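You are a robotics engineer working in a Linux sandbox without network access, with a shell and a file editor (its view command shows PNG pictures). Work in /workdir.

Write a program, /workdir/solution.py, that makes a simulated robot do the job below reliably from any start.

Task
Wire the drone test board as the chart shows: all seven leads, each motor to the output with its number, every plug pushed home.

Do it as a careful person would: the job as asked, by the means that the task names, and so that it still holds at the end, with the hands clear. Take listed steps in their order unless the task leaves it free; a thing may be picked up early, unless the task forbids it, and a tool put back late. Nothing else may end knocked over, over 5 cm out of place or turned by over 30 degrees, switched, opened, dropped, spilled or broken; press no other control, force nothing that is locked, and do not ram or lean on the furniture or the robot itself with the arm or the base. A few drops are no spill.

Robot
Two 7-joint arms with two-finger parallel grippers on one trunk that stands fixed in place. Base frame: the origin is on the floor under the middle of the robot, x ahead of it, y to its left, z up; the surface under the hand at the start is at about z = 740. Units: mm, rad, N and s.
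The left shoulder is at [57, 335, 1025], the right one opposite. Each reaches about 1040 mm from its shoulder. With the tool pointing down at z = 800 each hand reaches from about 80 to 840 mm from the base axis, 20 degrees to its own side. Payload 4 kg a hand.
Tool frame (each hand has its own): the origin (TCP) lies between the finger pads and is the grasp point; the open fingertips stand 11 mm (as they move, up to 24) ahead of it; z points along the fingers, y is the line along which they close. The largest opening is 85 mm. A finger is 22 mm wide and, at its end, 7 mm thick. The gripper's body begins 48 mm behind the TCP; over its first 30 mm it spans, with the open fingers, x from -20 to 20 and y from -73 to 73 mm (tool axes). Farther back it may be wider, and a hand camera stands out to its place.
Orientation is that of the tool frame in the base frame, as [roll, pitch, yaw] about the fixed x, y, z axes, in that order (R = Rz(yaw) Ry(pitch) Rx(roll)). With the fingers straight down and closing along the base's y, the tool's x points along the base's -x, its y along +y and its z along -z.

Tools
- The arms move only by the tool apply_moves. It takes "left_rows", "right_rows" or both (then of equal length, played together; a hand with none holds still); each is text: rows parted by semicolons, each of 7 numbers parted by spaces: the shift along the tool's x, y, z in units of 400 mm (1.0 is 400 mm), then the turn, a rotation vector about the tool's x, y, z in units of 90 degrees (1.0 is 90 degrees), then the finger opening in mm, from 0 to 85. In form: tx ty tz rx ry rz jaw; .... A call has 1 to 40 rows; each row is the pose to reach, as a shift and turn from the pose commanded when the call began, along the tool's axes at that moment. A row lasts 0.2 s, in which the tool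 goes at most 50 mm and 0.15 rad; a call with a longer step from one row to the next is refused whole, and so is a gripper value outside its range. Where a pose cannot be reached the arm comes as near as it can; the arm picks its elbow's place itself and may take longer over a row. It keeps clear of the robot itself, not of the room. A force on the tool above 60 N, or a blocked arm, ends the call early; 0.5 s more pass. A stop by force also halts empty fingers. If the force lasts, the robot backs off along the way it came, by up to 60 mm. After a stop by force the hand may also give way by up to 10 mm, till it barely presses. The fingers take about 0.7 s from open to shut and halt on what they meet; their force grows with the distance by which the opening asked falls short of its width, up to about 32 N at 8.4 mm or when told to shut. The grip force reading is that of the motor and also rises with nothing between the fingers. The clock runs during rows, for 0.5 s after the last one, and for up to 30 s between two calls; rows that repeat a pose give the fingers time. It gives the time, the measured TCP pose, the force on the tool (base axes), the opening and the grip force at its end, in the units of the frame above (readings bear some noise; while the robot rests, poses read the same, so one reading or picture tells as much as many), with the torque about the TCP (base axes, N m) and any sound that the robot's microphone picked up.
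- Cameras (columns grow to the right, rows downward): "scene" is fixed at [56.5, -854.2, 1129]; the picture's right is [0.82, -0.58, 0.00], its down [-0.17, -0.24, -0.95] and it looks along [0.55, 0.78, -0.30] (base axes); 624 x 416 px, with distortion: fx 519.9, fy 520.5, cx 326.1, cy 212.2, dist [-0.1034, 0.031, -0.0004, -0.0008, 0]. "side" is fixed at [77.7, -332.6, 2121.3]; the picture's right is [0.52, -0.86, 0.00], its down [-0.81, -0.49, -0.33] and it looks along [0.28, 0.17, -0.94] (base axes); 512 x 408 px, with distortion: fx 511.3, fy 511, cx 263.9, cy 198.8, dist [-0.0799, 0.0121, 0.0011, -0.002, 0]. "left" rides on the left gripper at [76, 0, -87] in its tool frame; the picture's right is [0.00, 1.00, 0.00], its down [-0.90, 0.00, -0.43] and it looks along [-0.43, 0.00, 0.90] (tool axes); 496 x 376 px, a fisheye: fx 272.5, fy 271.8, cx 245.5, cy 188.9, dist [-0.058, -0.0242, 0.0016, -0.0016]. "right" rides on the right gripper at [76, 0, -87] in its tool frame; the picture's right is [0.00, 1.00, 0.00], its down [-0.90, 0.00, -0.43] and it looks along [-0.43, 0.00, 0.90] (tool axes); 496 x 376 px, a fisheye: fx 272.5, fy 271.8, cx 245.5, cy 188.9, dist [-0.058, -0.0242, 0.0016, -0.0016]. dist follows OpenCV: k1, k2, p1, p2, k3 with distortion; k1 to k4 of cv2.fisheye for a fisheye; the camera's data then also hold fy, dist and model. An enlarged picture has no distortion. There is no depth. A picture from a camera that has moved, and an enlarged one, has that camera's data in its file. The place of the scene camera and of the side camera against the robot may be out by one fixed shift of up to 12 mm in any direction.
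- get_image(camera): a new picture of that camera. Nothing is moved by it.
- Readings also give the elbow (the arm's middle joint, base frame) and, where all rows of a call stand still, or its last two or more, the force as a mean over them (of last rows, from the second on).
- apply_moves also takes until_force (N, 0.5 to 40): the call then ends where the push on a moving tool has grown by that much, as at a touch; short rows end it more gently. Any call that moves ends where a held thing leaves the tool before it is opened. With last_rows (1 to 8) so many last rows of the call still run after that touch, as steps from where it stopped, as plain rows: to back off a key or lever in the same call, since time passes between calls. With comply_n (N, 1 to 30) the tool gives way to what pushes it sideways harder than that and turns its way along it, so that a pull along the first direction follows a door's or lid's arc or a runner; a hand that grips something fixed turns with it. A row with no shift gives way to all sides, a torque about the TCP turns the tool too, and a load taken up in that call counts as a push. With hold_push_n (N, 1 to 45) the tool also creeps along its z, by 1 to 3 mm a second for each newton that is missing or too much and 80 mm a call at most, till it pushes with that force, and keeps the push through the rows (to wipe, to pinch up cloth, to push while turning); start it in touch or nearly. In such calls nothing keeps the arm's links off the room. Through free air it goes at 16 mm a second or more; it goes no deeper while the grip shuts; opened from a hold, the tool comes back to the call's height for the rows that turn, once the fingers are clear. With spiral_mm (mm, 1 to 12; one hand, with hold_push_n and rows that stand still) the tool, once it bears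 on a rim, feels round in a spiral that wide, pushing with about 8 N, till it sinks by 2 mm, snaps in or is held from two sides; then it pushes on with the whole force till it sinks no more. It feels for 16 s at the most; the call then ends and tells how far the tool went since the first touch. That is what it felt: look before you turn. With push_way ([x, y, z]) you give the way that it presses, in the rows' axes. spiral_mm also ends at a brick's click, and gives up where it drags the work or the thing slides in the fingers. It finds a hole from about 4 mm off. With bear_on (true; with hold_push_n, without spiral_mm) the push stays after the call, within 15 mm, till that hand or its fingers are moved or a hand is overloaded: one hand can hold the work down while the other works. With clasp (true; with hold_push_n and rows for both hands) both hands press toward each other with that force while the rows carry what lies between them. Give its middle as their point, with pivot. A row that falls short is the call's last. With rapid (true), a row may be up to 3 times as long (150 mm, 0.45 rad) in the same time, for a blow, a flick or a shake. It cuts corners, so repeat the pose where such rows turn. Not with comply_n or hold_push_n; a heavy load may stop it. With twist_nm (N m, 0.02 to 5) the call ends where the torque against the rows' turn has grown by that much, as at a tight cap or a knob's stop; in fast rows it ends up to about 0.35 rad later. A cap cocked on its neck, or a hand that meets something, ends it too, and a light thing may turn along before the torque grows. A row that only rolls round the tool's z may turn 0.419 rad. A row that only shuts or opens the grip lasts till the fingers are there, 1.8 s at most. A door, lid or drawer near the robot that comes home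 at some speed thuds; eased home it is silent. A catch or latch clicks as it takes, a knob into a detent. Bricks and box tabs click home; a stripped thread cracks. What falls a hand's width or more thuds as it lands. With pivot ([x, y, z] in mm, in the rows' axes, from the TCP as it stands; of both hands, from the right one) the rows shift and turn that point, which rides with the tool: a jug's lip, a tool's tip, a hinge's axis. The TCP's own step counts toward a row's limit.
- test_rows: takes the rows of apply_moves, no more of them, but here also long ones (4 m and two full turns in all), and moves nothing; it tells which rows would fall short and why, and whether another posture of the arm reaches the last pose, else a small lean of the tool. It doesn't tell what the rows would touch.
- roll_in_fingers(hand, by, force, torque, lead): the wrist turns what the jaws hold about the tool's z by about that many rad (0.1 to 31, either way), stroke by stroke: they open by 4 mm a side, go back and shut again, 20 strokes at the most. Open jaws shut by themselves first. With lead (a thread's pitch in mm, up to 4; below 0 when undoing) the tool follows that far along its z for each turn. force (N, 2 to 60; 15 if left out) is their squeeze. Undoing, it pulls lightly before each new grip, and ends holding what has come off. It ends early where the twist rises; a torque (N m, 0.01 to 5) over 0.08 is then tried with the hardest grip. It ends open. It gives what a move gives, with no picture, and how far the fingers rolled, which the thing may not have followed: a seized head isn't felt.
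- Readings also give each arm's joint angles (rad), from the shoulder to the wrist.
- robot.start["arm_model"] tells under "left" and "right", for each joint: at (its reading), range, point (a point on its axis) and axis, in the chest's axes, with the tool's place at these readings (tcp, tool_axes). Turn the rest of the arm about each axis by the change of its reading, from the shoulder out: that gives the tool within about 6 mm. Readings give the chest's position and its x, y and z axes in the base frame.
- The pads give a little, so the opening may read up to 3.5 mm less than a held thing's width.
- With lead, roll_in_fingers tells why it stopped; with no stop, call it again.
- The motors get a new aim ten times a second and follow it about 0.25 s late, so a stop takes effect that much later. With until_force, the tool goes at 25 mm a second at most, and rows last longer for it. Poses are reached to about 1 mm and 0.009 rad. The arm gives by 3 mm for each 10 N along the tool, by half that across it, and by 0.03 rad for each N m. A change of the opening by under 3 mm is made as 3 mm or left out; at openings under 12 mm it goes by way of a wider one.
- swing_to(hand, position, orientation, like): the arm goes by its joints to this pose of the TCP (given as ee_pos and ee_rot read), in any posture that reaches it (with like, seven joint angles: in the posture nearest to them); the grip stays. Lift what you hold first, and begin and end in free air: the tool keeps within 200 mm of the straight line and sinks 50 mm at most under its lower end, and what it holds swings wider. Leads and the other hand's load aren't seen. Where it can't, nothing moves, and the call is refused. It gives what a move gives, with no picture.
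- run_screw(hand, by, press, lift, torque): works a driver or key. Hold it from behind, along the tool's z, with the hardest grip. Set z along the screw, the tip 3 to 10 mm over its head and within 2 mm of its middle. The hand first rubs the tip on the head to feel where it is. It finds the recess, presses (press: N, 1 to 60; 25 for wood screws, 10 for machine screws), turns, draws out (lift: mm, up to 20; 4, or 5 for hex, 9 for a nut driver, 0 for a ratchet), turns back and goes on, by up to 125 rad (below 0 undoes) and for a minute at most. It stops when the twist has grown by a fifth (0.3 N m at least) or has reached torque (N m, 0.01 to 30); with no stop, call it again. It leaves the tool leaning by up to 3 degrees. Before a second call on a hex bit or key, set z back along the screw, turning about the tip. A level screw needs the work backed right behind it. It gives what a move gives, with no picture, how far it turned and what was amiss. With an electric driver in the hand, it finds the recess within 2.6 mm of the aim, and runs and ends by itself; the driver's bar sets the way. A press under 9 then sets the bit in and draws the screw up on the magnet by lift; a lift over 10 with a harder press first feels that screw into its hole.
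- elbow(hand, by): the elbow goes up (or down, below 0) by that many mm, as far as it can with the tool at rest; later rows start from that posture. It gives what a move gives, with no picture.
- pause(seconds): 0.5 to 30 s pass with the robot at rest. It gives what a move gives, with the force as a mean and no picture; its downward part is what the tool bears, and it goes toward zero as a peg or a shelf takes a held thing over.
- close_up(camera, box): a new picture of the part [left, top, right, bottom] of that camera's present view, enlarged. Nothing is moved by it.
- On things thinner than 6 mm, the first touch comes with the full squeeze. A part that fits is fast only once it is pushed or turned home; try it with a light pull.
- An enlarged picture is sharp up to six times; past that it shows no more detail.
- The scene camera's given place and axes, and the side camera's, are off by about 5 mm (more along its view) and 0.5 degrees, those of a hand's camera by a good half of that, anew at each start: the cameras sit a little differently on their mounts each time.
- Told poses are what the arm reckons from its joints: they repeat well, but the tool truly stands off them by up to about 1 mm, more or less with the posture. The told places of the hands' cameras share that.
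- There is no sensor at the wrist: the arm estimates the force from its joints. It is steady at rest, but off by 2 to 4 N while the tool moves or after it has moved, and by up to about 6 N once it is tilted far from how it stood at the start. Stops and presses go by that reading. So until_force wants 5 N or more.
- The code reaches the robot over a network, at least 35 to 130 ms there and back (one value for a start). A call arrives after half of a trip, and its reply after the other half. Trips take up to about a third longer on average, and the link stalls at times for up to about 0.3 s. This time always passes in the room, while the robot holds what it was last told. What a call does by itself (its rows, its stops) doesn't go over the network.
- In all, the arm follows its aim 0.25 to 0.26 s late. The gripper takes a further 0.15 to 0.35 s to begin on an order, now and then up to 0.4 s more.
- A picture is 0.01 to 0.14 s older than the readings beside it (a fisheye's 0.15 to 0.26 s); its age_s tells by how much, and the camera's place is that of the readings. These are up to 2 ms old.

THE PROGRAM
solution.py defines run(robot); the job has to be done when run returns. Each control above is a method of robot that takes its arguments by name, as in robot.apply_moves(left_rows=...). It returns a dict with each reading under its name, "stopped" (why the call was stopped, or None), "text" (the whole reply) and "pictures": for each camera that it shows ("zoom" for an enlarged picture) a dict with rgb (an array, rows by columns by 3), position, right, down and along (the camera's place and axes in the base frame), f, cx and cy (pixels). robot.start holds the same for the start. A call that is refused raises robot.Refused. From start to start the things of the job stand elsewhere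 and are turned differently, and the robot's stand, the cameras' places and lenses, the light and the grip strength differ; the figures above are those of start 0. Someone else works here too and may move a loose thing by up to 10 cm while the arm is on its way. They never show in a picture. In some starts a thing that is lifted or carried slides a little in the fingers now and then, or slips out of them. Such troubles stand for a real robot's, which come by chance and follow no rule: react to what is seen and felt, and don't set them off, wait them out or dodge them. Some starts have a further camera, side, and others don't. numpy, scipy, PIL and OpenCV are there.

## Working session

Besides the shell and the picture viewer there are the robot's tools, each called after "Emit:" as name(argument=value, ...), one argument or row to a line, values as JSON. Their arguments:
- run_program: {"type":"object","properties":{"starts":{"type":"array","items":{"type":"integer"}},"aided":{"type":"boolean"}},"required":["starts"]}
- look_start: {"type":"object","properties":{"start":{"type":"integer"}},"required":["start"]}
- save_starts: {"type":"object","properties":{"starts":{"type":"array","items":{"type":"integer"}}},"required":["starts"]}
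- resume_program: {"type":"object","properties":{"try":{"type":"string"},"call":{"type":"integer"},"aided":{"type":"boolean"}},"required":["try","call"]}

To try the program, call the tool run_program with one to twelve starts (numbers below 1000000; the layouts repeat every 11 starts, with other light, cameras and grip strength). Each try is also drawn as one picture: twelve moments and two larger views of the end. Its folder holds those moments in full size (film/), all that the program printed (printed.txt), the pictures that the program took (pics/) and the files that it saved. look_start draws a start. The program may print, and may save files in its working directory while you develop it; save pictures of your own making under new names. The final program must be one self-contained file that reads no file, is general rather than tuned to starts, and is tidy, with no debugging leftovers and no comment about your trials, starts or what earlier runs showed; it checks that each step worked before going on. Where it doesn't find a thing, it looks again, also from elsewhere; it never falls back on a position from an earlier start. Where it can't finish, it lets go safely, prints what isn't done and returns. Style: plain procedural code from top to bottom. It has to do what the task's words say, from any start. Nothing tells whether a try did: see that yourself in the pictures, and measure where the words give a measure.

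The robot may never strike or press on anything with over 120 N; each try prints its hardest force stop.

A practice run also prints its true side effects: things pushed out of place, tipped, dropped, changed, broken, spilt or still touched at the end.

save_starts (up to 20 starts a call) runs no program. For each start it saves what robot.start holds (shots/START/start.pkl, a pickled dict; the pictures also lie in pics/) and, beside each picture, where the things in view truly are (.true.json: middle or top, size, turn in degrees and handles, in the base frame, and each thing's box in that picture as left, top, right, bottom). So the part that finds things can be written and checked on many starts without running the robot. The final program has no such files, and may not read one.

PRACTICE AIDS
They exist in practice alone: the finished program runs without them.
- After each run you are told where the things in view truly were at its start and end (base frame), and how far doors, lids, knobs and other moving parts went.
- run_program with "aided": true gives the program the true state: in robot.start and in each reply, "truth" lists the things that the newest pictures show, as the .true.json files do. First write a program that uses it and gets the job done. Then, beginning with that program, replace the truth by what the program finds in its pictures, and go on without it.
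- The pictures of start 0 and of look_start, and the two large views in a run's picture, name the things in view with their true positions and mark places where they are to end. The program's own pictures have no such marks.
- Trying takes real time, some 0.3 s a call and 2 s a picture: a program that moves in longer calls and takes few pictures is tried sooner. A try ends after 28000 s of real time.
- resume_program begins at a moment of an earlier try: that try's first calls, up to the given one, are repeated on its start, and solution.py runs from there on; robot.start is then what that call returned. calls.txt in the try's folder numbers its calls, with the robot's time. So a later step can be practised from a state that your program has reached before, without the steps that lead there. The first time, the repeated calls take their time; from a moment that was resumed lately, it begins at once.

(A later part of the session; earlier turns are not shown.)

```bash
cd /workdir; cat src/c_board.py src/d_robot.py src/z_debug.py
```

```text
# ---------------------------------------------------------------- the board
# The board's frame lies in the middle of the plane of its sockets, x away from the robot.

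SOCKETS = {
    "MOTOR 1": ("red", 54, -128), "OUT 1": ("red", 54, -56), "OUT 3": ("red", 54, 56), "MOTOR 3": ("red", 54, 128),
    "OUT 4": ("red", 10, -56), "OUT 2": ("red", 10, 56), "MOTOR 4": ("red", -54, -128), "MOTOR 2": ("red", -54, 128),
    "hub 12 V": ("black", 32, 0), "computer 12 V": ("black", -52, 0),
    "USB": ("white", -52, -46), "CAMERA": ("white across", 2, -128),
    "LAN": ("blue", -52, 46), "SCANNER": ("blue across", 2, 128),
}
# The chart's connections, those far from the robot first so that no plug stands in a later one's way, and
# of each the inner end first. The camera and the scanner lie behind a motor's lead and are reached from the side.
CHART = [("OUT 1", "MOTOR 1"), ("OUT 3", "MOTOR 3"), ("hub 12 V", "computer 12 V"),
         ("OUT 4", "MOTOR 4"), ("OUT 2", "MOTOR 2"), ("USB", "CAMERA"), ("LAN", "SCANNER")]
SOCKET_HEIGHT = 36.0
BOARD_HALF = np.array([88.0, 205.0])


def socket_pose(board, name):
    """The pose of a plug that is home in this socket."""
    kind, x, y = SOCKETS[name]
    return board @ frame([x, y, 0], turn(Z, -90 * np.sign(y) * is_across(kind)) @ DOWN)


def rectangle(half_x, low_y, high_y):
    corners = np.array([(-half_x, low_y, 0), (half_x, low_y, 0), (half_x, high_y, 0), (-half_x, high_y, 0)])
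    sides = np.roll(corners, -1, axis=0) - corners
    return [(c + share * s, unit(s)) for c, s in zip(corners, sides) for share in np.linspace(0.15, 0.85, 7)]


def circle(y, radius):
    return [(np.array([radius * np.cos(a), y + radius * np.sin(a), 0]), np.array([-np.sin(a), np.cos(a), 0]))
            for a in np.arange(16) * np.pi / 8]


def socket_outlines(names):
    """Points and tangents, in the board's frame, of the outlines that these sockets show."""
    shapes = {"red": rectangle(7.1, -12.1, 18.1) + circle(5.5, 2.95) + circle(-5.5, 2.23), "black": circle(0, 3.12) * 2,
              "white": rectangle(2.78, -6.57, 6.57), "blue": rectangle(4.45, -6.45, 6.45)}
    pairs = [(point + [x, y, 0], way) for kind, x, y in map(SOCKETS.get, names) for point, way in shapes[kind.split()[0]]]
    return np.array([p for p, _ in pairs]), np.array([w for _, w in pairs])


def search_board(view, level):
    """The board's rough pose, from the pattern of its eight yellow and red sockets, or None."""
    xs, ys = np.arange(330, 900, 1.0), np.arange(-450, 450, 1.0)
    pixels = project(view, np.dstack([*np.meshgrid(xs, ys, indexing="ij"), np.full((len(xs), len(ys)), level)]))
    maps = colour_maps(sample(view["rgb"], pixels), table_tints(view["rgb"]))
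    marks = np.float32(np.maximum(maps["yellow"], maps["red"]) * in_picture(view, pixels))
    marks = cv2.morphologyEx(marks, cv2.MORPH_CLOSE, np.ones((8, 8)))
    blobs = np.clip(cv2.blur(marks, (31, 15)) - cv2.blur(marks, (45, 29)), 0, 1)
    pattern = np.array([(x, y + 3, 0) for kind, x, y in SOCKETS.values() if kind == "red"], float)
    best = (0.25, None)
    for degrees in np.arange(-25, 25.1, 1):
        cells = np.round(pattern @ turn(Z, degrees).T).astype(int)
        votes = np.mean([np.roll(blobs, -cell[:2], axis=(0, 1)) for cell in cells], axis=0)
        i, j = np.unravel_index(votes.argmax(), votes.shape)
        if votes[i, j] > best[0]:
            best = (votes[i, j], frame([xs[i], ys[j], level], turn(Z, degrees)))
    return best[1]


def board_in_view(view, board, names, spread, reaches):
    """Lays socket outlines onto a view's edges: the board's pose as that view tells it, and the share that fits."""
    points, tangents = socket_outlines(names)
    centre = frame(points.mean(axis=0))
    scale = view["focal"][0] / np.linalg.norm(carry(board, points[0]) - view["pose"][:3, 3])

    def pose_of(six):
        return board @ centre @ nudge(six) @ inverse(centre)

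    def gaps(six):
        return np.sum((project(view, carry(pose_of(six), points)) - found) * normals, axis=1) / scale

    six, warm = np.zeros(6), dict(view, rgb=np.repeat(view["rgb"][..., :1] - view["rgb"][..., 2:], 3, axis=2))
    for reach in reaches:
        pose = pose_of(six)
        found, normals, weights = edge_marks(view if reach < 2 else warm, carry(pose, points),
                                             tangents @ pose[:3, :3].T, max(1.5, reach * scale))
        six = fit_to_edges(gaps, weights, six, spread, reach / 3)
    return pose_of(six), float(np.mean((abs(gaps(six)) < max(0.25, 0.7 / scale)) * np.minimum(2 * weights, 1)))


def solve_mounts(sights, board):
    """The board's pose and each hand camera's true seat, from (hand, told camera pose, board as seen) triples."""
    def misfit(values):
        guess = board @ nudge(np.r_[values[:3], 0, 0, values[3]])
        gaps = [values[4:] / np.tile([2.5] * 3 + [0.3] * 3, 2)]
        for hand, told, seen in sights:
            seat = nudge(values[4:10] if hand == "left" else values[10:])
            gap = inverse(guess) @ told @ seat @ inverse(told) @ seen
            gaps.append(np.r_[gap[:3, 3] / 0.5, np.degrees(rotvec(gap[:3, :3])) / 0.15])
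        return np.concatenate(gaps)

    values = least_squares(misfit, np.zeros(16), loss="soft_l1", f_scale=2).x
    return board @ nudge(np.r_[values[:3], 0, 0, values[3]]), {"left": nudge(values[4:10]), "right": nudge(values[10:])}

# ---------------------------------------------------------------- the robot

HANDS = ("left", "right")
SIDE = {"left": 1, "right": -1}
OTHER = {"left": "right", "right": "left"}
ELBOW_OUT = [-0.72, 1.0, -1.75, 1.8, -2.1, -1.6, -1.05]
CAMERA_PLACE = [76.0, 0.0, -87.0]
WRIST_TO_TCP = 309.5
ARM_REACH = 715.0


class Trouble(Exception):
    """A step did not work out."""


def read(rig, reading):
    """Keeps the newest reading, and the sounds that came with it."""
    rig.reading = reading
    rig.sounds += " ".join(line for line in reading["text"].splitlines() if line.startswith("heard"))


def tool(rig, hand):
    """The tool's pose as read, shifted so that it agrees with the told place of the hand's camera."""
    axes = Rotation.from_euler("xyz", rig.reading[hand + "_ee_rot"]).as_matrix()
    return frame(rig.offset[hand] + rig.reading[hand + "_ee_pos"], axes)


def force(rig, hand):
    return np.array(rig.reading[hand + "_force"])


def opening(rig, hand):
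    return rig.reading[hand + "_gripper_width"]


def joints(rig, hand):
    return rig.reading[hand + "_joint angles"]


def shoulder(hand):
    return np.array([60.0, SIDE[hand] * 335, 1025])


def rest_pose(hand):
    return frame([505, SIDE[hand] * 310, 965], DOWN)


def within_reach(hand, pose):
    """The pose, drawn in toward the shoulder if the arm would have to stretch out fully for it."""
    arm = carry(pose, [0, 0, -WRIST_TO_TCP]) - shoulder(hand)
    excess = np.linalg.norm(arm[:2]) - np.sqrt(max(ARM_REACH ** 2 - arm[2] ** 2, 0))
    return shifted(pose, -max(excess, 0) * unit(arm * [1, 1, 0]))


def between(a, b, share):
    spin = Rotation.from_rotvec(share * rotvec(a[:3, :3].T @ b[:3, :3])).as_matrix()
    return frame(a[:3, 3] + share * (b[:3, 3] - a[:3, 3]), a[:3, :3] @ spin)


def play(rig, starts, paths, **options):
    """One call that takes each hand through its poses, counted from its pose in `starts`."""
    rows = {}
    for hand, poses in paths.items():
        steps = [inverse(starts[hand]) @ pose for pose in poses]
        rows[hand + "_rows"] = "; ".join(" ".join(
            f"{v:.6f}" for v in (*step[:3, 3] / 400, *rotvec(step[:3, :3]) / (np.pi / 2), rig.jaw[hand])) for step in steps)
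    try:
        read(rig, rig.robot.apply_moves(**rows, **options))
    except rig.robot.Refused as refusal:
        raise Trouble(f"a move was refused: {refusal}")


def move(rig, goals, step=45.0, settle=1, ease=3, **options):
    """Takes hands together through their lists of poses, speeding up and slowing down over `ease` rows."""
    ways = {hand: [tool(rig, hand), *poses] for hand, poses in goals.items()}
    legs = np.max([[max(mm / step, degrees / 8, 1e-3) for mm, degrees in map(apart, way, way[1:])]
                   for way in ways.values()], axis=0)
    marks = np.r_[0, np.cumsum(legs)]
    speeds = np.convolve(np.ones(int(np.ceil(marks[-1]))), np.ones(ease))
    places = np.interp(np.cumsum(speeds) / speeds.sum() * marks[-1], marks, np.arange(len(marks)))
    places = np.r_[places, [len(legs)] * settle]
    starts = np.minimum(places.astype(int), len(legs) - 1)
    poses = {hand: [way[0]] + [between(way[i], way[i + 1], place - i) for i, place in zip(starts, places)]
             for hand, way in ways.items()}
    first = 0
    while first < len(places):
        last = first + 1
        while last < min(len(places), first + 40) and all(apart(p[first], p[last + 1])[1] < 165 for p in poses.values()):
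            last += 1
        play(rig, {hand: p[first] for hand, p in poses.items()},
             {hand: p[first + 1:last + 1] for hand, p in poses.items()}, **options)
        first = last
        if rig.reading["stopped"]:
            if options:
                return
            raise Trouble(rig.reading["stopped"])
    for hand, way in ways.items():
        mm, degrees = apart(tool(rig, hand), way[-1])
        if not options and (mm > 14 or degrees > 5):
            raise Trouble(f"the {hand} hand ended {mm:.0f} mm and {degrees:.0f} degrees short of its goal")


def set_jaw(rig, hand, width):
    rig.jaw[hand] = width
    play(rig, {hand: np.eye(4)}, {hand: [np.eye(4)]})
    return opening(rig, hand)


def wait(rig, seconds):
    read(rig, rig.robot.pause(seconds=seconds))


def elbow_circle(rig, hand):
    """The elbow's place on its circle round the line from shoulder to wrist, upward and outward, and the circle's slope."""
    along = unit(carry(tool(rig, hand), [0, 0, -WRIST_TO_TCP]) - shoulder(hand))
    up = unit(Z - along * along[2])
    return (rig.reading[hand + "_elbow"] - shoulder(hand)) @ np.c_[up, SIDE[hand] * np.cross(up, along)], up[2]


def set_elbow(rig, hand, degrees=85.0):
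    """Swings the elbow out to this angle from the upright, which keeps the wrist bent in all poses of the job."""
    elbow, slope = elbow_circle(rig, hand)
    if abs(heading(elbow) - degrees) > 12:
        rise = slope * (np.linalg.norm(elbow) * np.cos(np.radians(degrees)) - elbow[0])
        with suppress(rig.robot.Refused):
            read(rig, rig.robot.elbow(hand=hand, by=float(np.clip(rise, -300, 300))))


def in_posture(rig, hand):
    """Whether an arm has its elbow out and its wrist turned over and bent downward."""
    return joints(rig, hand)[4] < -0.8 and joints(rig, hand)[5] < 0 and heading(elbow_circle(rig, hand)[0]) > 25


def rolled(pose, degrees):
    """Two poses that lead through a roll of up to a full turn about the tool's own axis."""
    return [pose @ frame([0, 0, 0], turn(Z, share * degrees)) for share in (0.5, 1)]


def unwind(rig, hand):
    """Rolls the wrist back toward the middle of its range, from where the shortest turn to any pose is free."""
    angle = np.degrees(joints(rig, hand)[6])
    excess = angle - np.clip(angle, -110, 70)
    if abs(excess) > 5:
        move(rig, {hand: rolled(tool(rig, hand), -SIDE[hand] * excess)}, settle=0)


def look(rig, hand, around=None, size=0.0):
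    """A view from a hand's camera: the whole picture, or enlarged `size` mm to all sides of a point."""
    if around is None:
        picture = rig.robot.get_image(camera=hand)["pictures"][hand]
    else:
        lens = rig.lens[hand]
        camera = tool(rig, hand) @ rig.seat[hand] @ rig.mount[hand]
        half = np.clip(size * lens["focal"][0] / np.linalg.norm(around - camera[:3, 3]), 42, 150)
        centre = np.clip(project(lens, around, camera), half, np.array(lens["rgb"].shape[1::-1]) - 1 - half)
        box = [int(v) for v in (*(centre - half), *(centre + half))]
        picture = rig.robot.close_up(camera=hand, box=box)["pictures"]["zoom"]
    rig.offset[hand] = rig.offset[hand] + picture["position"] - carry(tool(rig, hand), CAMERA_PLACE)
    return as_view(picture, rig.mount[hand])


def aimed_at(rig, hand, point, axes, distance):
    """The tool pose with these axes whose camera has a point a little above the middle of its picture."""
    seat = rig.seat[hand]
    return frame(point - axes @ carry(seat, distance * unit(np.array([0, -0.15, 1]))), axes)


def take_posture(rig, hand):
    """Brings an empty arm to the posture that reaches all poses of the job."""
    for x, y, z in ((450, 280, 950), (500, 330, 1000), (430, 350, 1040), (540, 300, 960), (470, 400, 980)):
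        if in_posture(rig, hand):
            return
        place = [x, SIDE[hand] * y, z]
        try:
            read(rig, rig.robot.swing_to(hand=hand, position=place, orientation=[np.pi, 0, np.pi], like=ELBOW_OUT))
        except rig.robot.Refused:
            with suppress(Trouble):
                move(rig, {hand: [frame(place, DOWN)]})
    if not in_posture(rig, hand):
        raise Trouble(f"the {hand} arm found no way to its working posture")


def withdraw(rig, hand):
    """Opens a hand a little, draws it back from whatever is between its fingers and takes it to its place of rest."""
    rig.grip[hand] = None
    if opening(rig, hand) < 34:
        set_jaw(rig, hand, 35)
    if apart(tool(rig, hand), rest_pose(hand))[0] > 10:
        back = within_reach(hand, tool(rig, hand) @ frame([0, 0, -60]))
        with suppress(Trouble):
            move(rig, {hand: [back, within_reach(hand, shifted(back, max(990 - back[2, 3], 0) * Z))]}, settle=0)
    take_posture(rig, hand)
    unwind(rig, hand)
    move(rig, {hand: [rest_pose(hand)]}, settle=0)


def measure_board(rig):
    """Finds the board, and from three views of it with each hand how the hands' cameras truly sit."""
    for hand, x, y in (("right", 520, -120), ("left", 520, 100), ("right", 600, -250), ("left", 600, 250)):
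        move(rig, {hand: [frame([x, y, 1010], DOWN)]})
        board = search_board(look(rig, hand), rig.table + SOCKET_HEIGHT)
        if board is not None:
            break
        move(rig, {hand: [rest_pose(hand)]})
    else:
        raise Trouble("the board is not to be seen")
    sights = []
    for hand in (hand, OTHER[hand]):
        for axes in (turn(Z, -SIDE[hand] * 70) @ DOWN, turn(Z, SIDE[hand] * 25) @ DOWN, DOWN @ turn(Y, -LEAN)):
            move(rig, {hand: [aimed_at(rig, hand, board[:3, 3], axes, 230)]}, settle=3)
            view = look(rig, hand)
            rough = search_board(view, board[2, 3])
            if rough is not None:
                seen, share = board_in_view(view, rough, SOCKETS, np.array([8, 8, 8, 1, 1, 3]), (4, 3, 2, 1.2, 1))
                note(rig, "sight", share=share)
                if share > 0.55:
                    sights.append((hand, view["told"], seen))
        move(rig, {hand: [rest_pose(hand)]})
    if len(sights) < 3:
        raise Trouble("the board's sockets are not to be made out")
    rig.board, rig.mount = solve_mounts(sights, board)
    rig.table = rig.board[2, 3] - SOCKET_HEIGHT
    note(rig, "board", board=rig.board, left=rig.mount["left"], right=rig.mount["right"])

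# ======== development hooks
import pickle, traceback
np.set_printoptions(precision=2, suppress=True, linewidth=200)
LOG = open("log.txt", "w", buffering=1); NOTE = [0]; CALLS = [0]; TRUTH = [[]]
def log(*a): print(*a, file=LOG)
def fmt(v):
    if isinstance(v, np.ndarray) and v.shape == (4, 4): return str(np.round(np.r_[v[:3, 3], np.degrees(rotvec(v[:3, :3]))], 1))
    return str(np.round(v, 2)) if isinstance(v, (float, np.floating, np.ndarray)) else str(v)
def note(rig, what, view=None, kind=None, pose=None, **kw):
    s = "t=%.1f c=%d %s " % (rig.reading["t"], CALLS[0], what)
    if view is not None:
        NOTE[0] += 1; name = "n%03d_%s" % (NOTE[0], what); s = name[:4] + " " + s + str(kind) + " "
        im = view["rgb"].astype(np.uint8)
        pickle.dump(dict(view=dict(view, rgb=cv2.imencode(".png", im)[1]), kind=kind, pose=pose, kw=kw, board=rig.board, seat=rig.seat, table=getattr(rig, "table", 740)), open(name + ".pkl", "wb"))
        if pose is not None and kind in PLUGS:
            s += "at %s axis %s yaw %.0f " % (np.round(middle(pose), 1), pose[:3, 2], heading(pose[:3, 1]) - 90)
            T = [t for t in TRUTH[0] if "plug" in t["name"] and np.linalg.norm(t["centre"] - middle(pose)) < 14]
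            if T: s += "TRUE %s tilt %s/%.0f " % (np.round(carry(inverse(pose), T[0]["centre"]) + [0, 0, 13], 1), T[0].get("tilt"), np.degrees(np.arccos(abs(pose[2, 2]))))
    log(s + " ".join("%s=%s" % (k, fmt(v)) for k, v in kw.items()))
def dbg_swivel(r, h):
    R = Rotation.from_euler("xyz", r[h + "_ee_rot"]).as_matrix(); s = np.array([60, SIDE[h] * 335, 1025.]); n = unit(np.array(r[h + "_ee_pos"]) - 309.5 * R[:, 2] - s)
    up = unit(Z - n * n[2]); e = np.array(r[h + "_elbow"]) - s
    return np.degrees(np.arctan2(e @ np.cross(up, n) * SIDE[h], e @ up))
FAULT = globals().get("FAULT", [])
class Spy:
    def __init__(s, robot): s.robot = robot; s.start = robot.start; s.Refused = robot.Refused
    def __getattr__(s, name):
        def call(**kw):
            if name == "apply_moves" and FAULT:
                hit = FAULT[0](kw)
                if hit:
                    h, k = hit; F = FAULT.pop(); log("INJECT", h, k)
                    for g in HANDS:
                        if g + "_rows" in kw:
                            rows = kw[g + "_rows"].split(";")[:k + 3]
                            if g == h: rows = rows[:k] + [" ".join(r.split()[:6] + ["40"]) for r in rows[k:]]
                            kw[g + "_rows"] = ";".join(rows)
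                    call(**kw); call(**{h + "_rows": "0 0 0 0 0 0 40"}); r = dict(call(**{h + "_rows": "0 0 0 0 0 0 0"})); r["stopped"] = "injected: the held thing left the tool"
                    FAULT.append(F); return r
            CALLS[0] += 1
            if CALLS[0] > 1300: raise RuntimeError("call cap")
            try: r = getattr(s.robot, name)(**kw)
            except s.Refused as e: log("  refused", name, e); raise
            if r.get("truth"): TRUTH[0] = r["truth"]
            if "left_ee_pos" in r:
                hs = [h for h in HANDS if h + "_rows" in kw or kw.get("hand") == h]
                o = {k: v for k, v in kw.items() if "rows" not in k and k not in ("push_way", "like", "orientation")}
                log("  c%d t=%.1f %s %s" % (CALLS[0], r["t"], name[:5], o or ""), " | ".join("%s %s q=%s sw=%.0f F=%s w=%.1f" % (h[0], np.round(r[h + "_ee_pos"], 1), np.round(r[h + "_joint angles"][3:], 1), dbg_swivel(r, h), r[h + "_force"], r[h + "_gripper_width"]) for h in hs))
                for l in r["text"].split("\n"):
                    if l and not l.startswith(("t:", "left_", "right_", "chest", "left joints allow", "right joints allow", "truth")): log("     >>", l[:200])
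            return r
        return call
real_run = run
def run(robot):
    t0 = time.time()
    try: real_run(Spy(robot))
    except Exception as e: log(traceback.format_exc()); print("FAILED", repr(e))
    log("real %.0f s" % (time.time() - t0))
```

```bash
cd /workdir; sed -n 1,370p src/e_task.py
```

```text
# ---------------------------------------------------------------- taking a lead up
# A plug is pushed in from the plugging grip: the fingers on its narrow sides, the tool leaning by LEAN
# from its axis so that the cable passes the gripper and the camera sees the pins. A lying plug can't
# be gripped so; a hanging one can. So one hand lifts the lead and the hands take turns at its hanging end.
# A hand's grip is None, "flat" (as taken from the table), "good" (the plugging grip) or "poor" (slid).

LEAN = 32.0
PLUGGING_GRIP = inverse(frame([0, 0, -19], turn(Y, -LEAN)) @ frame([0, 0, -13]))
FINGER_REACH = 23.0
STRIP_X = 445.0
STANDBY = 140.0
OVER_LEADS = 190.0
TWISTS = (-45.0, 70.0)


def on_board(rig, points):
    """Whether points lie on the board or behind it, where the chart stands."""
    x, y, _ = np.moveaxis(carry(inverse(rig.board), points), -1, 0)
    return (x > -BOARD_HALF[0]) & (abs(y) < BOARD_HALF[1])


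def above(rig, hand, place, height):
    """The upright pose over a place at this height above the table, or the nearest that the arm reaches."""
    return within_reach(hand, frame([*place[:2], rig.table + height], DOWN))


def times_near(places, place):
    return sum(np.linalg.norm(place - other) < 16 for other in places)


def lying_plugs(rig, hand, on_edge, least):
    """What may be plugs of the wanted kind on the table under a hand's camera, as (merit, place) pairs."""
    view = look(rig, hand)
    poses = [lying(rig.lead, view["pose"][:3, 3] + 80 * X, rig.table, a, on_edge) for a in range(0, 360, 12)]
    found = [(score, middle(plug)) for score, plug in search_plug(view, rig.lead, poses, Z, 300, 0.8, cable=22, count=10)]
    note(rig, "survey", view, found=[(round(s, 2), *np.round(p[:2]).tolist()) for s, p in found if s > 0.15])
    eye = view["pose"][:3, 3]
    return [(score - 0.25 * ramp(place[0], 560, 700) - 0.1 * times_near(rig.visited, place), place)
            for score, place in found if score > least and not any(
                on_board(rig, place + (eye - place) * height / (eye[2] - rig.table)) for height in (0, 30, 60))]


def crowding(rig, view, spot, width):
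    """How much lies where the open fingers go to both sides of a spot: 0 for bare table. The board counts
    most, and so does a spot at which the fingers have missed before."""
    along, across, side = np.meshgrid(np.arange(-13, 14.0), np.arange(5, 15.0) + width / 2, (-1, 1))
    points = carry(spot, np.stack([along, side * across, 0 * along], axis=-1)).reshape(-1, 2, 3)
    bare = colour_maps(sample(view["rgb"], project(view, points)), table_tints(view["rgb"]))["table"] > 0.3
    tried = sum(np.exp(-np.sum((inverse(spot) @ grasp)[:2, 3] ** 2 / [150, 25])) for grasp in rig.missed)
    return 2 * np.mean(~bare) + 10 * np.mean(on_board(rig, points)) + tried


def examine_lying(rig, place):
    """Looks at a place from close by with the nearer hand: the plug that lies there and how to grip it, or None."""
    kind, hand = rig.lead, "left" if place[1] > rig.board[1, 3] else "right"
    rig.visited.append(place)
    rig.jaw[hand] = 35
    move(rig, {hand: [above(rig, hand, place, 225)], OTHER[hand]: [rest_pose(OTHER[hand])]}, settle=0)
    move(rig, {hand: [above(rig, hand, place, 105)]}, settle=2)
    view = look(rig, hand, place, 60)
    fits = []
    for on_edge in (False, True):
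        poses = [lying(kind, place, rig.table, a, on_edge) for a in range(0, 360, 10)]
        (score, rough), = search_plug(view, kind, poses, Z, 20, 1.6, cable=16, count=1)
        spread = [4, 1, 4, 5, 10, 5] if on_edge else [1, 4, 4, 10, 5, 5]
        for start in (spun(rough, a) for a in (-6, 0, 6) if score > 0.1):
            plug, share = fit_plug([view], kind, start, start, spread, (3, 2, 1.2, 0.6, 0.4))
            fits.append((share + 0.5 * score - 0.1 * on_edge, on_edge, plug))
    merit, on_edge, plug = max(fits, key=lambda fit: fit[0], default=(0, False, None))
    note(rig, "lying", view, kind, plug, merits=np.array([f[0] for f in fits]), edge=on_edge, band=fits and band_side(view, plug))
    if merit < 0.55 or on_board(rig, middle(plug)):
        return None
    width = PLUGS[kind]["body"][0 if on_edge else 1]
    centre = frame([*middle(plug)[:2], rig.table + 8], turn(Z, heading(plug[:3, 2]) - 180) @ DOWN)
    crowded = {(x, y): crowding(rig, view, centre @ frame([x, y, 0]), width) for x in range(-16, 21, 4) for y in (-4, 0, 4)}
    x, y = min(crowded, key=lambda shift: crowded[shift] + (shift[0] / 32) ** 2 + (shift[1] / 14) ** 2)
    note(rig, "room", crowded=crowded[x, y], shift=(x, y))
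    grasp = centre @ frame([x, y, 8 - FINGER_REACH - (2 if crowded[x, y] < 0.05 else 5.2)])
    if apart(within_reach(hand, grasp), grasp)[0] > 0:
        return None
    handy = kind != "red" or on_edge or band_side(view, plug) < 0
    misses = sum(apart(grasp, other)[0] < 40 for other in rig.missed)
    return SimpleNamespace(hand=hand, grasp=grasp, width=width, doubt=2 * (misses // 3) + (not handy))


def find_lead(rig):
    """A plug of the wanted kind on the table: if possible one that the fingers have not kept missing and,
    of a red lead, the end whose band suits the hand-over."""
    seen, doubtful = [], []
    for hand in HANDS:
        take_posture(rig, hand)
        set_elbow(rig, hand, 78)
    for on_edge, least in ((False, 0.2), (True, 0.2), (False, 0.08)):
        for x, y in ((505, 310), (440, 140), (600, 340), (450, 470)):
            rig.jaw.update(left=85, right=85)
            move(rig, {hand: [frame([x, SIDE[hand] * y, 965], DOWN)] for hand in HANDS})
            found = [pair for hand in HANDS for pair in lying_plugs(rig, hand, on_edge, least)]
            for _, place in sorted(found, key=lambda pair: -pair[0]):
                if times_near(seen, place):
                    continue
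                seen.append(place)
                plug = examine_lying(rig, place)
                if plug and not plug.doubt:
                    return plug
                doubtful += [(plug.doubt, place)] if plug else []
                move(rig, {hand: [above(rig, hand, tool(rig, hand)[:3, 3], 225)] for hand in HANDS}, settle=0)
        plug = doubtful and examine_lying(rig, min(doubtful, key=lambda pair: pair[0])[1])
        if plug:
            return plug
    rig.stuck += 3
    raise Trouble(f"no {rig.lead} lead is to be seen")


def pick_up(rig):
    """Finds a lead on the table and lifts it by one plug."""
    plug = find_lead(rig)
    hand, grasp = plug.hand, plug.grasp
    rig.jaw[hand] = plug.width + 12
    wrist = np.degrees(joints(rig, hand)[6])
    roll = np.degrees(rotvec(tool(rig, hand)[:3, :3].T @ grasp[:3, :3])[2])
    roll = SIDE[hand] * (wrap(wrist + SIDE[hand] * roll) - wrist)
    halfway = rolled(frame([*grasp[:2, 3], tool(rig, hand)[2, 3] - 20], tool(rig, hand)[:3, :3]), roll)[0]
    move(rig, {hand: [within_reach(hand, halfway), shifted(grasp, 40 * Z), shifted(grasp, 16 * Z)]})
    move(rig, {hand: [grasp]}, step=8, until_force=8)
    if tool(rig, hand)[2, 3] > rig.table + FINGER_REACH + 7.5 or not 8 < set_jaw(rig, hand, 0) < PLUGS[rig.lead]["body"][1] + 5:
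        rig.missed.append(grasp)
        raise Trouble("the fingers missed the lying plug")
    rig.grip[hand] = "flat"
    along_cable = -grasp[:3, 0] * [1, 1, 0]
    wrist = np.degrees(joints(rig, hand)[6])
    slack = frame([0, 0, 0], turn(Z, SIDE[hand] * (np.clip(wrist, -140, 120) - wrist)))
    move(rig, {hand: [within_reach(hand, shifted(grasp @ slack, rise * Z + run * along_cable))
                      for rise, run in ((40, 0), (170, 90), (330, 110))]}, step=35, settle=0)
    bring_round(rig, hand)


def bring_round(rig, hand):
    """Turns a lifted lead where it hangs, which sheds any lead that lay across it, and carries it round the board."""
    at = tool(rig, hand)
    x, y, _ = carry(at, [-100, 0, 0])
    aside = np.clip(SIDE[hand] * (y - rig.board[1, 3]) + 100, 370, 520)
    place = [np.clip(x, 540, 630), rig.board[1, 3] + SIDE[hand] * aside, rig.table + 350]
    if abs(wrap(heading(-at[:3, 0]) + SIDE[hand] * 45)) > 90:
        with suppress(Trouble):
            move(rig, {hand: [frame(place, at[:3, :3])]}, settle=0)
        set_elbow(rig, hand, 80)
        unwind(rig, hand)
        move(rig, {hand: [frame(place, DOWN)]}, settle=0)
        set_elbow(rig, hand, 80)
    corner = [STRIP_X + 5, SIDE[hand] * 390, rig.table + 350]
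    move(rig, {hand: [within_reach(hand, frame(place, facing(hand))), frame(corner, facing(hand))]}, step=35, settle=0)


# ---------------------------------------------------------------- handing it over

def facing(hand):
    """The axes of a hanging plug that this hand can take from its own side."""
    return turn(Z, -SIDE[hand] * 90) @ DOWN


def grip_width(rig, hand):
    return PLUGS[rig.kind[hand]]["body"][1]


def on_plug(rig, hand):
    """Whether the fingers' opening is that of the plugging grip."""
    return abs(opening(rig, hand) - grip_width(rig, hand)) < 1.5


def hanging_place(rig, hand):
    """Where this hand takes the plug that hangs from the other."""
    return np.array([STRIP_X, SIDE[hand] * 30, rig.table + (90 if rig.grip[OTHER[hand]] == "flat" else 170)])


def upturned(hand, tilt, bearing, roll):
    """A plugging grip whose plug points upward but for a tilt toward a bearing, counted from the plug that hangs from it."""
    way = turn(Z, -SIDE[hand] * bearing) @ X
    axes = turn(np.cross(Z, way), tilt) @ turn(Z, SIDE[hand] * roll)
    return grasp_pose(plug_at(0.9 * tilt * way + (288 - tilt ** 2 / 150) * Z, axes))


def passage(rig, hand):
    """The pose through which a hand turns its plug up or down without straightening its wrist."""
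    return shifted(upturned(hand, 85, 15, 100), [STRIP_X, -SIDE[hand] * 30, rig.table + 90])


def showing_pose(rig, hand, twist=0.0):
    """Where a hand holds its plug so that the lead's other plug hangs in front of the board, twisted so far."""
    place = frame(hanging_place(rig, OTHER[hand]), turn(Z, -SIDE[hand] * twist))
    if rig.grip[hand] == "flat":
        return place @ frame([0, SIDE[hand] * 100, 255], facing(hand))
    return shifted(place @ upturned(hand, 25, 28, 90), (12 + 0.2 * max(twist, 0)) * X)


def points_down(rig, hand):
    return tool(rig, hand)[2, 2] < -0.4


def grasp_pose(plug, back=0.0, lean=LEAN):
    """The tool's pose that has a plug in the plugging grip, or stands so far back from that."""
    return plug @ frame([0, 0, -19], turn(Y, -lean)) @ frame([0, 0, -13 - back])


def approach(rig, hand, pose):
    """Turns an empty hand round the hanging plug to a pose, in stages, with its elbow set anew before each."""
    start = tool(rig, hand)
    stages = int(apart(start, pose)[1] // 32) + 1
    for stage in range(1, stages + 1):
        if joints(rig, hand)[5] > 0:
            raise Trouble(f"the {hand} wrist has turned over")
        set_elbow(rig, hand, 88)
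        move(rig, {hand: [between(start, pose, stage / stages)]}, settle=2 * (stage == stages))


def hanging_spots(view, kind, expected):
    """What may be the hanging plug in a view, as (score, pose) pairs; it is looked for at several distances."""
    way = unit(view["pose"][:3, 3] - middle(expected))
    return [found for nearer in (-20, 20, 60, 100) for found in search_plug(
        view, kind, leaning(shifted(expected, nearer * way), (0, 25, 50), (0, 60, 120)), Z, 105 - nearer / 3, 1.0, 8, 3)]


def watch_hanging(rig, hand, expected):
    """Waits till the hanging plug has stopped swinging; gives a view of it and the spots where it may be."""
    seconds = 6.0
    for _ in range(6):
        wait(rig, seconds)
        views = []
        for _ in range(3):
            views.append(look(rig, hand, middle(expected), 100))
            time.sleep(0.2)
        spots = hanging_spots(views[0], rig.kind[hand], expected)
        score, rough = max(spots, key=lambda spot: spot[0])
        places = [middle(search_plug(view, rig.kind[hand], [rough], Z, 40, 1.4, cable=8)[0][1]) for view in views]
        swing = np.linalg.norm(np.ptp(places, axis=0))
        note(rig, "hanging", views[0], rig.kind[hand], rough, swing=swing, score=score)
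        if swing < 2.5:
            return views[2], spots
        seconds = float(np.clip(3 * np.log(swing / 1.5), 2, 8))
    raise Trouble("the hanging plug does not come to rest")


def likely_places(rig, expected, sightings):
    """Where the spots of the newest (view, spots) pair cross those of earlier ones: the best three (place, earlier view) pairs."""
    view, spots = sightings[-1]
    matches = []
    for earlier, earlier_spots in sightings[:-1]:
        for (score, plug), (other_score, other) in product(spots, earlier_spots):
            place, miss = crossing([earlier, view], [middle(other), middle(plug)])
            doubt = (miss / 5) ** 2 + sum(np.sum((place - middle(p)) ** 2) for p in (other, plug)) / 70 ** 2
            if place[2] > rig.table + 60 and np.linalg.norm(place - middle(expected)) < 130:
                matches.append((score * other_score * np.exp(-doubt), place, earlier))
    best = []
    for merit, place, earlier in sorted(matches, key=lambda match: -match[0]):
        if merit > 0.005 and not times_near([pair[0] for pair in best], place):
            best.append((place, earlier))
    return best[:3]


def locate_hanging(rig, hand, expected):
    """The pose of the hanging plug from views from two sides, and these views; a third side is tried if need be."""
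    kind = rig.kind[hand]
    sightings = [watch_hanging(rig, hand, expected)]
    for degrees in (28, 14):
        approach(rig, hand, grasp_pose(spun(expected, SIDE[hand] * degrees), STANDBY))
        view = look(rig, hand, middle(expected), 100)
        note(rig, "wide", view)
        sightings.append((view, hanging_spots(view, kind, expected)))
        for place, earlier in likely_places(rig, expected, sightings):
            upright, views = plug_at(place, expected[:3, :3]), [earlier, look(rig, hand, place, 45)]
            plug, share = plug_in_views(views, kind, upright, (0,))
            if share < 0.75:
                plug, share = plug_in_views(views, kind, upright, (0, 16, 32, 48, 64, 80))
            note(rig, "second", views[1], kind, plug, share=share)
            if share > 0.5:
                band = sum(band_side(view, plug) for view in views)
                backwards = band < 0 if kind == "red" else abs(wrap(turned_away(hand, plug) + 5)) > 90
                return plug @ frame([0, 0, 0], turn(Z, 180 * backwards)), views
    raise Trouble("the hanging plug is not to be made out")


def turned_away(hand, plug):
    """By how many degrees a hanging plug is turned from facing a hand toward facing the robot."""
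    return SIDE[hand] * wrap(heading(plug[:3, 1]) - heading(facing(hand)[:, 1]))


def plug_in_hand(rig, hand, view):
    """Measures anew how a hand holds its plug, which may have slid between the pads."""
    at = tool(rig, hand)
    plug, share = fit_held(view, rig.kind[hand], at @ rig.held[hand])
    note(rig, "held", view, rig.kind[hand], plug, share=share, moved=inverse(at @ rig.held[hand]) @ plug, grip=inverse(at @ PLUGGING_GRIP) @ plug)
    rig.held[hand] = inverse(at) @ plug
    slide = (inverse(PLUGGING_GRIP) @ rig.held[hand])[2, 3]
    pivot = apart(PLUGGING_GRIP, rig.held[hand])[1]
    good = on_plug(rig, hand) and share > 0.5 and -4.5 < slide < 8 and pivot < 17
    rig.grip[hand] = "good" if good else "poor"


def check_held(rig, hand):
    plug_in_hand(rig, hand, look(rig, hand, middle(tool(rig, hand) @ rig.held[hand]), 30))


def straighten(rig, hand, plug):
    """Takes hold of a plug that hangs askew from a bend in its cable, bends the taut cable the other way and lets go."""
    upright = turn(Z, -SIDE[hand] * 10) @ facing(hand)
    x, y, z = upright.T @ plug[:3, 2]
    ahead, aside = kink = np.degrees([np.arctan2(-x, z), np.arcsin(y)])
    over_ahead, over_aside = unit(kink) * min(12 + 0.8 * np.linalg.norm(kink), 38)
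    lean = np.clip(48 + 0.6 * ahead, 28, 65)
    grasp = frame(middle(plug), upright @ turn(X, -np.clip(0.6 * aside, -25, 25)) @ turn(Y, -lean)) @ frame([0, 0, -13])
    root = frame(13 * Z - 21 * turn(Y, lean - ahead) @ Z)
    slant = max(lean - ahead - over_ahead, 18)
    axes = upright @ turn(X, 0.5 * over_aside) @ turn(Y, -np.clip(slant, 25, 60))
    way = axes @ turn(Y, slant) @ turn(X, -over_aside) @ Z
    bent = frame(middle(plug) + 251 * Z + 225 * way, axes) @ inverse(root)
    straight = frame(middle(plug) + 21 * Z, upright @ turn(Y, -min(lean - ahead, 60))) @ inverse(root)
    rig.jaw[hand] = 60
    approach(rig, hand, grasp @ frame([0, 0, -70]))
    set_elbow(rig, hand)
    move(rig, {hand: [grasp]}, step=25)
    if set_jaw(rig, hand, 0) < 2:
        raise Trouble("the fingers missed the hanging plug")
    move(rig, {hand: [bent]}, step=20)
    move(rig, {hand: [shifted(bent, 30 * way)]}, step=2.5, until_force=5)
    move(rig, {hand: [bent, straight]}, step=20)
    set_jaw(rig, hand, 85)
    move(rig, {hand: [straight @ frame([0, 0, -100])]}, settle=0)
    set_elbow(rig, hand)


def take_hanging(rig, hand):
    """This hand takes the plug that hangs from the other hand, in the plugging grip."""
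    holder = OTHER[hand]
    held_across = is_across(rig.kind[holder]) and rig.grip[holder] != "flat"
    twist = TWISTS[1] if is_across(rig.kind[hand]) else TWISTS[0] if held_across else 0
    expected = spun(plug_at(hanging_place(rig, hand), facing(hand)), SIDE[hand] * (-14, 8, -30)[rig.stuck % 3])
    rig.jaw[hand] = 85
    for _ in range(6):
        move(rig, {holder: [showing_pose(rig, holder, twist)], hand: [grasp_pose(expected, STANDBY)]}, step=35, ease=5)
        plug, views = locate_hanging(rig, hand, expected)
        away = turned_away(hand, plug)
        ahead, aside = np.degrees(np.arcsin(-plug[2, :2]))
        note(rig, "pose", away=away, ahead=ahead, aside=aside)
        if not -35 < away < 50 and plug[2, 2] < -0.8:
            untwisted = wrap(away - twist) if rig.lead == "red" else (away - twist + 95) % 180 - 95
            wanted = np.clip(untwisted, -10, 25) - untwisted
            twist = np.clip(wanted, *TWISTS)
            if abs(wanted - twist) > 22:
                rig.stuck += 3
                raise Trouble("the hanging plug faces the wrong way")
        elif -21 < ahead < min(28, 32 - 0.4 * away) and abs(aside) < 22:
            break
        else:
            straighten(rig, hand, plug)
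    else:
        raise Trouble("the hanging plug does not come to hang straight")
    rig.jaw[hand] = 60
    lean = LEAN + np.clip(ahead, -11, 22) - ahead
    approach(rig, hand, grasp_pose(plug, 55, lean))
    views.append(look(rig, hand, middle(plug), 34))
    plug, share = fit_plug(views, rig.kind[hand], plug, plug, [2, 2, 2, 2, 2, 6])
    note(rig, "closer", views[2], rig.kind[hand], plug, share=share)
    if share < 0.42:
        raise Trouble("the hanging plug's pose is not to be made out")
    move(rig, {hand: [grasp_pose(plug, 25, lean), grasp_pose(plug, 0, lean)]}, step=20)
    grip = inverse(tool(rig, hand)) @ plug
    set_jaw(rig, hand, 0)
    if not on_plug(rig, hand):
        raise Trouble("the fingers missed the hanging plug")
    rig.held[hand] = plug_at(middle(grip) * [1, 0, 1], turn(Y, np.degrees(np.arctan2(grip[0, 2], grip[2, 2]))))
```

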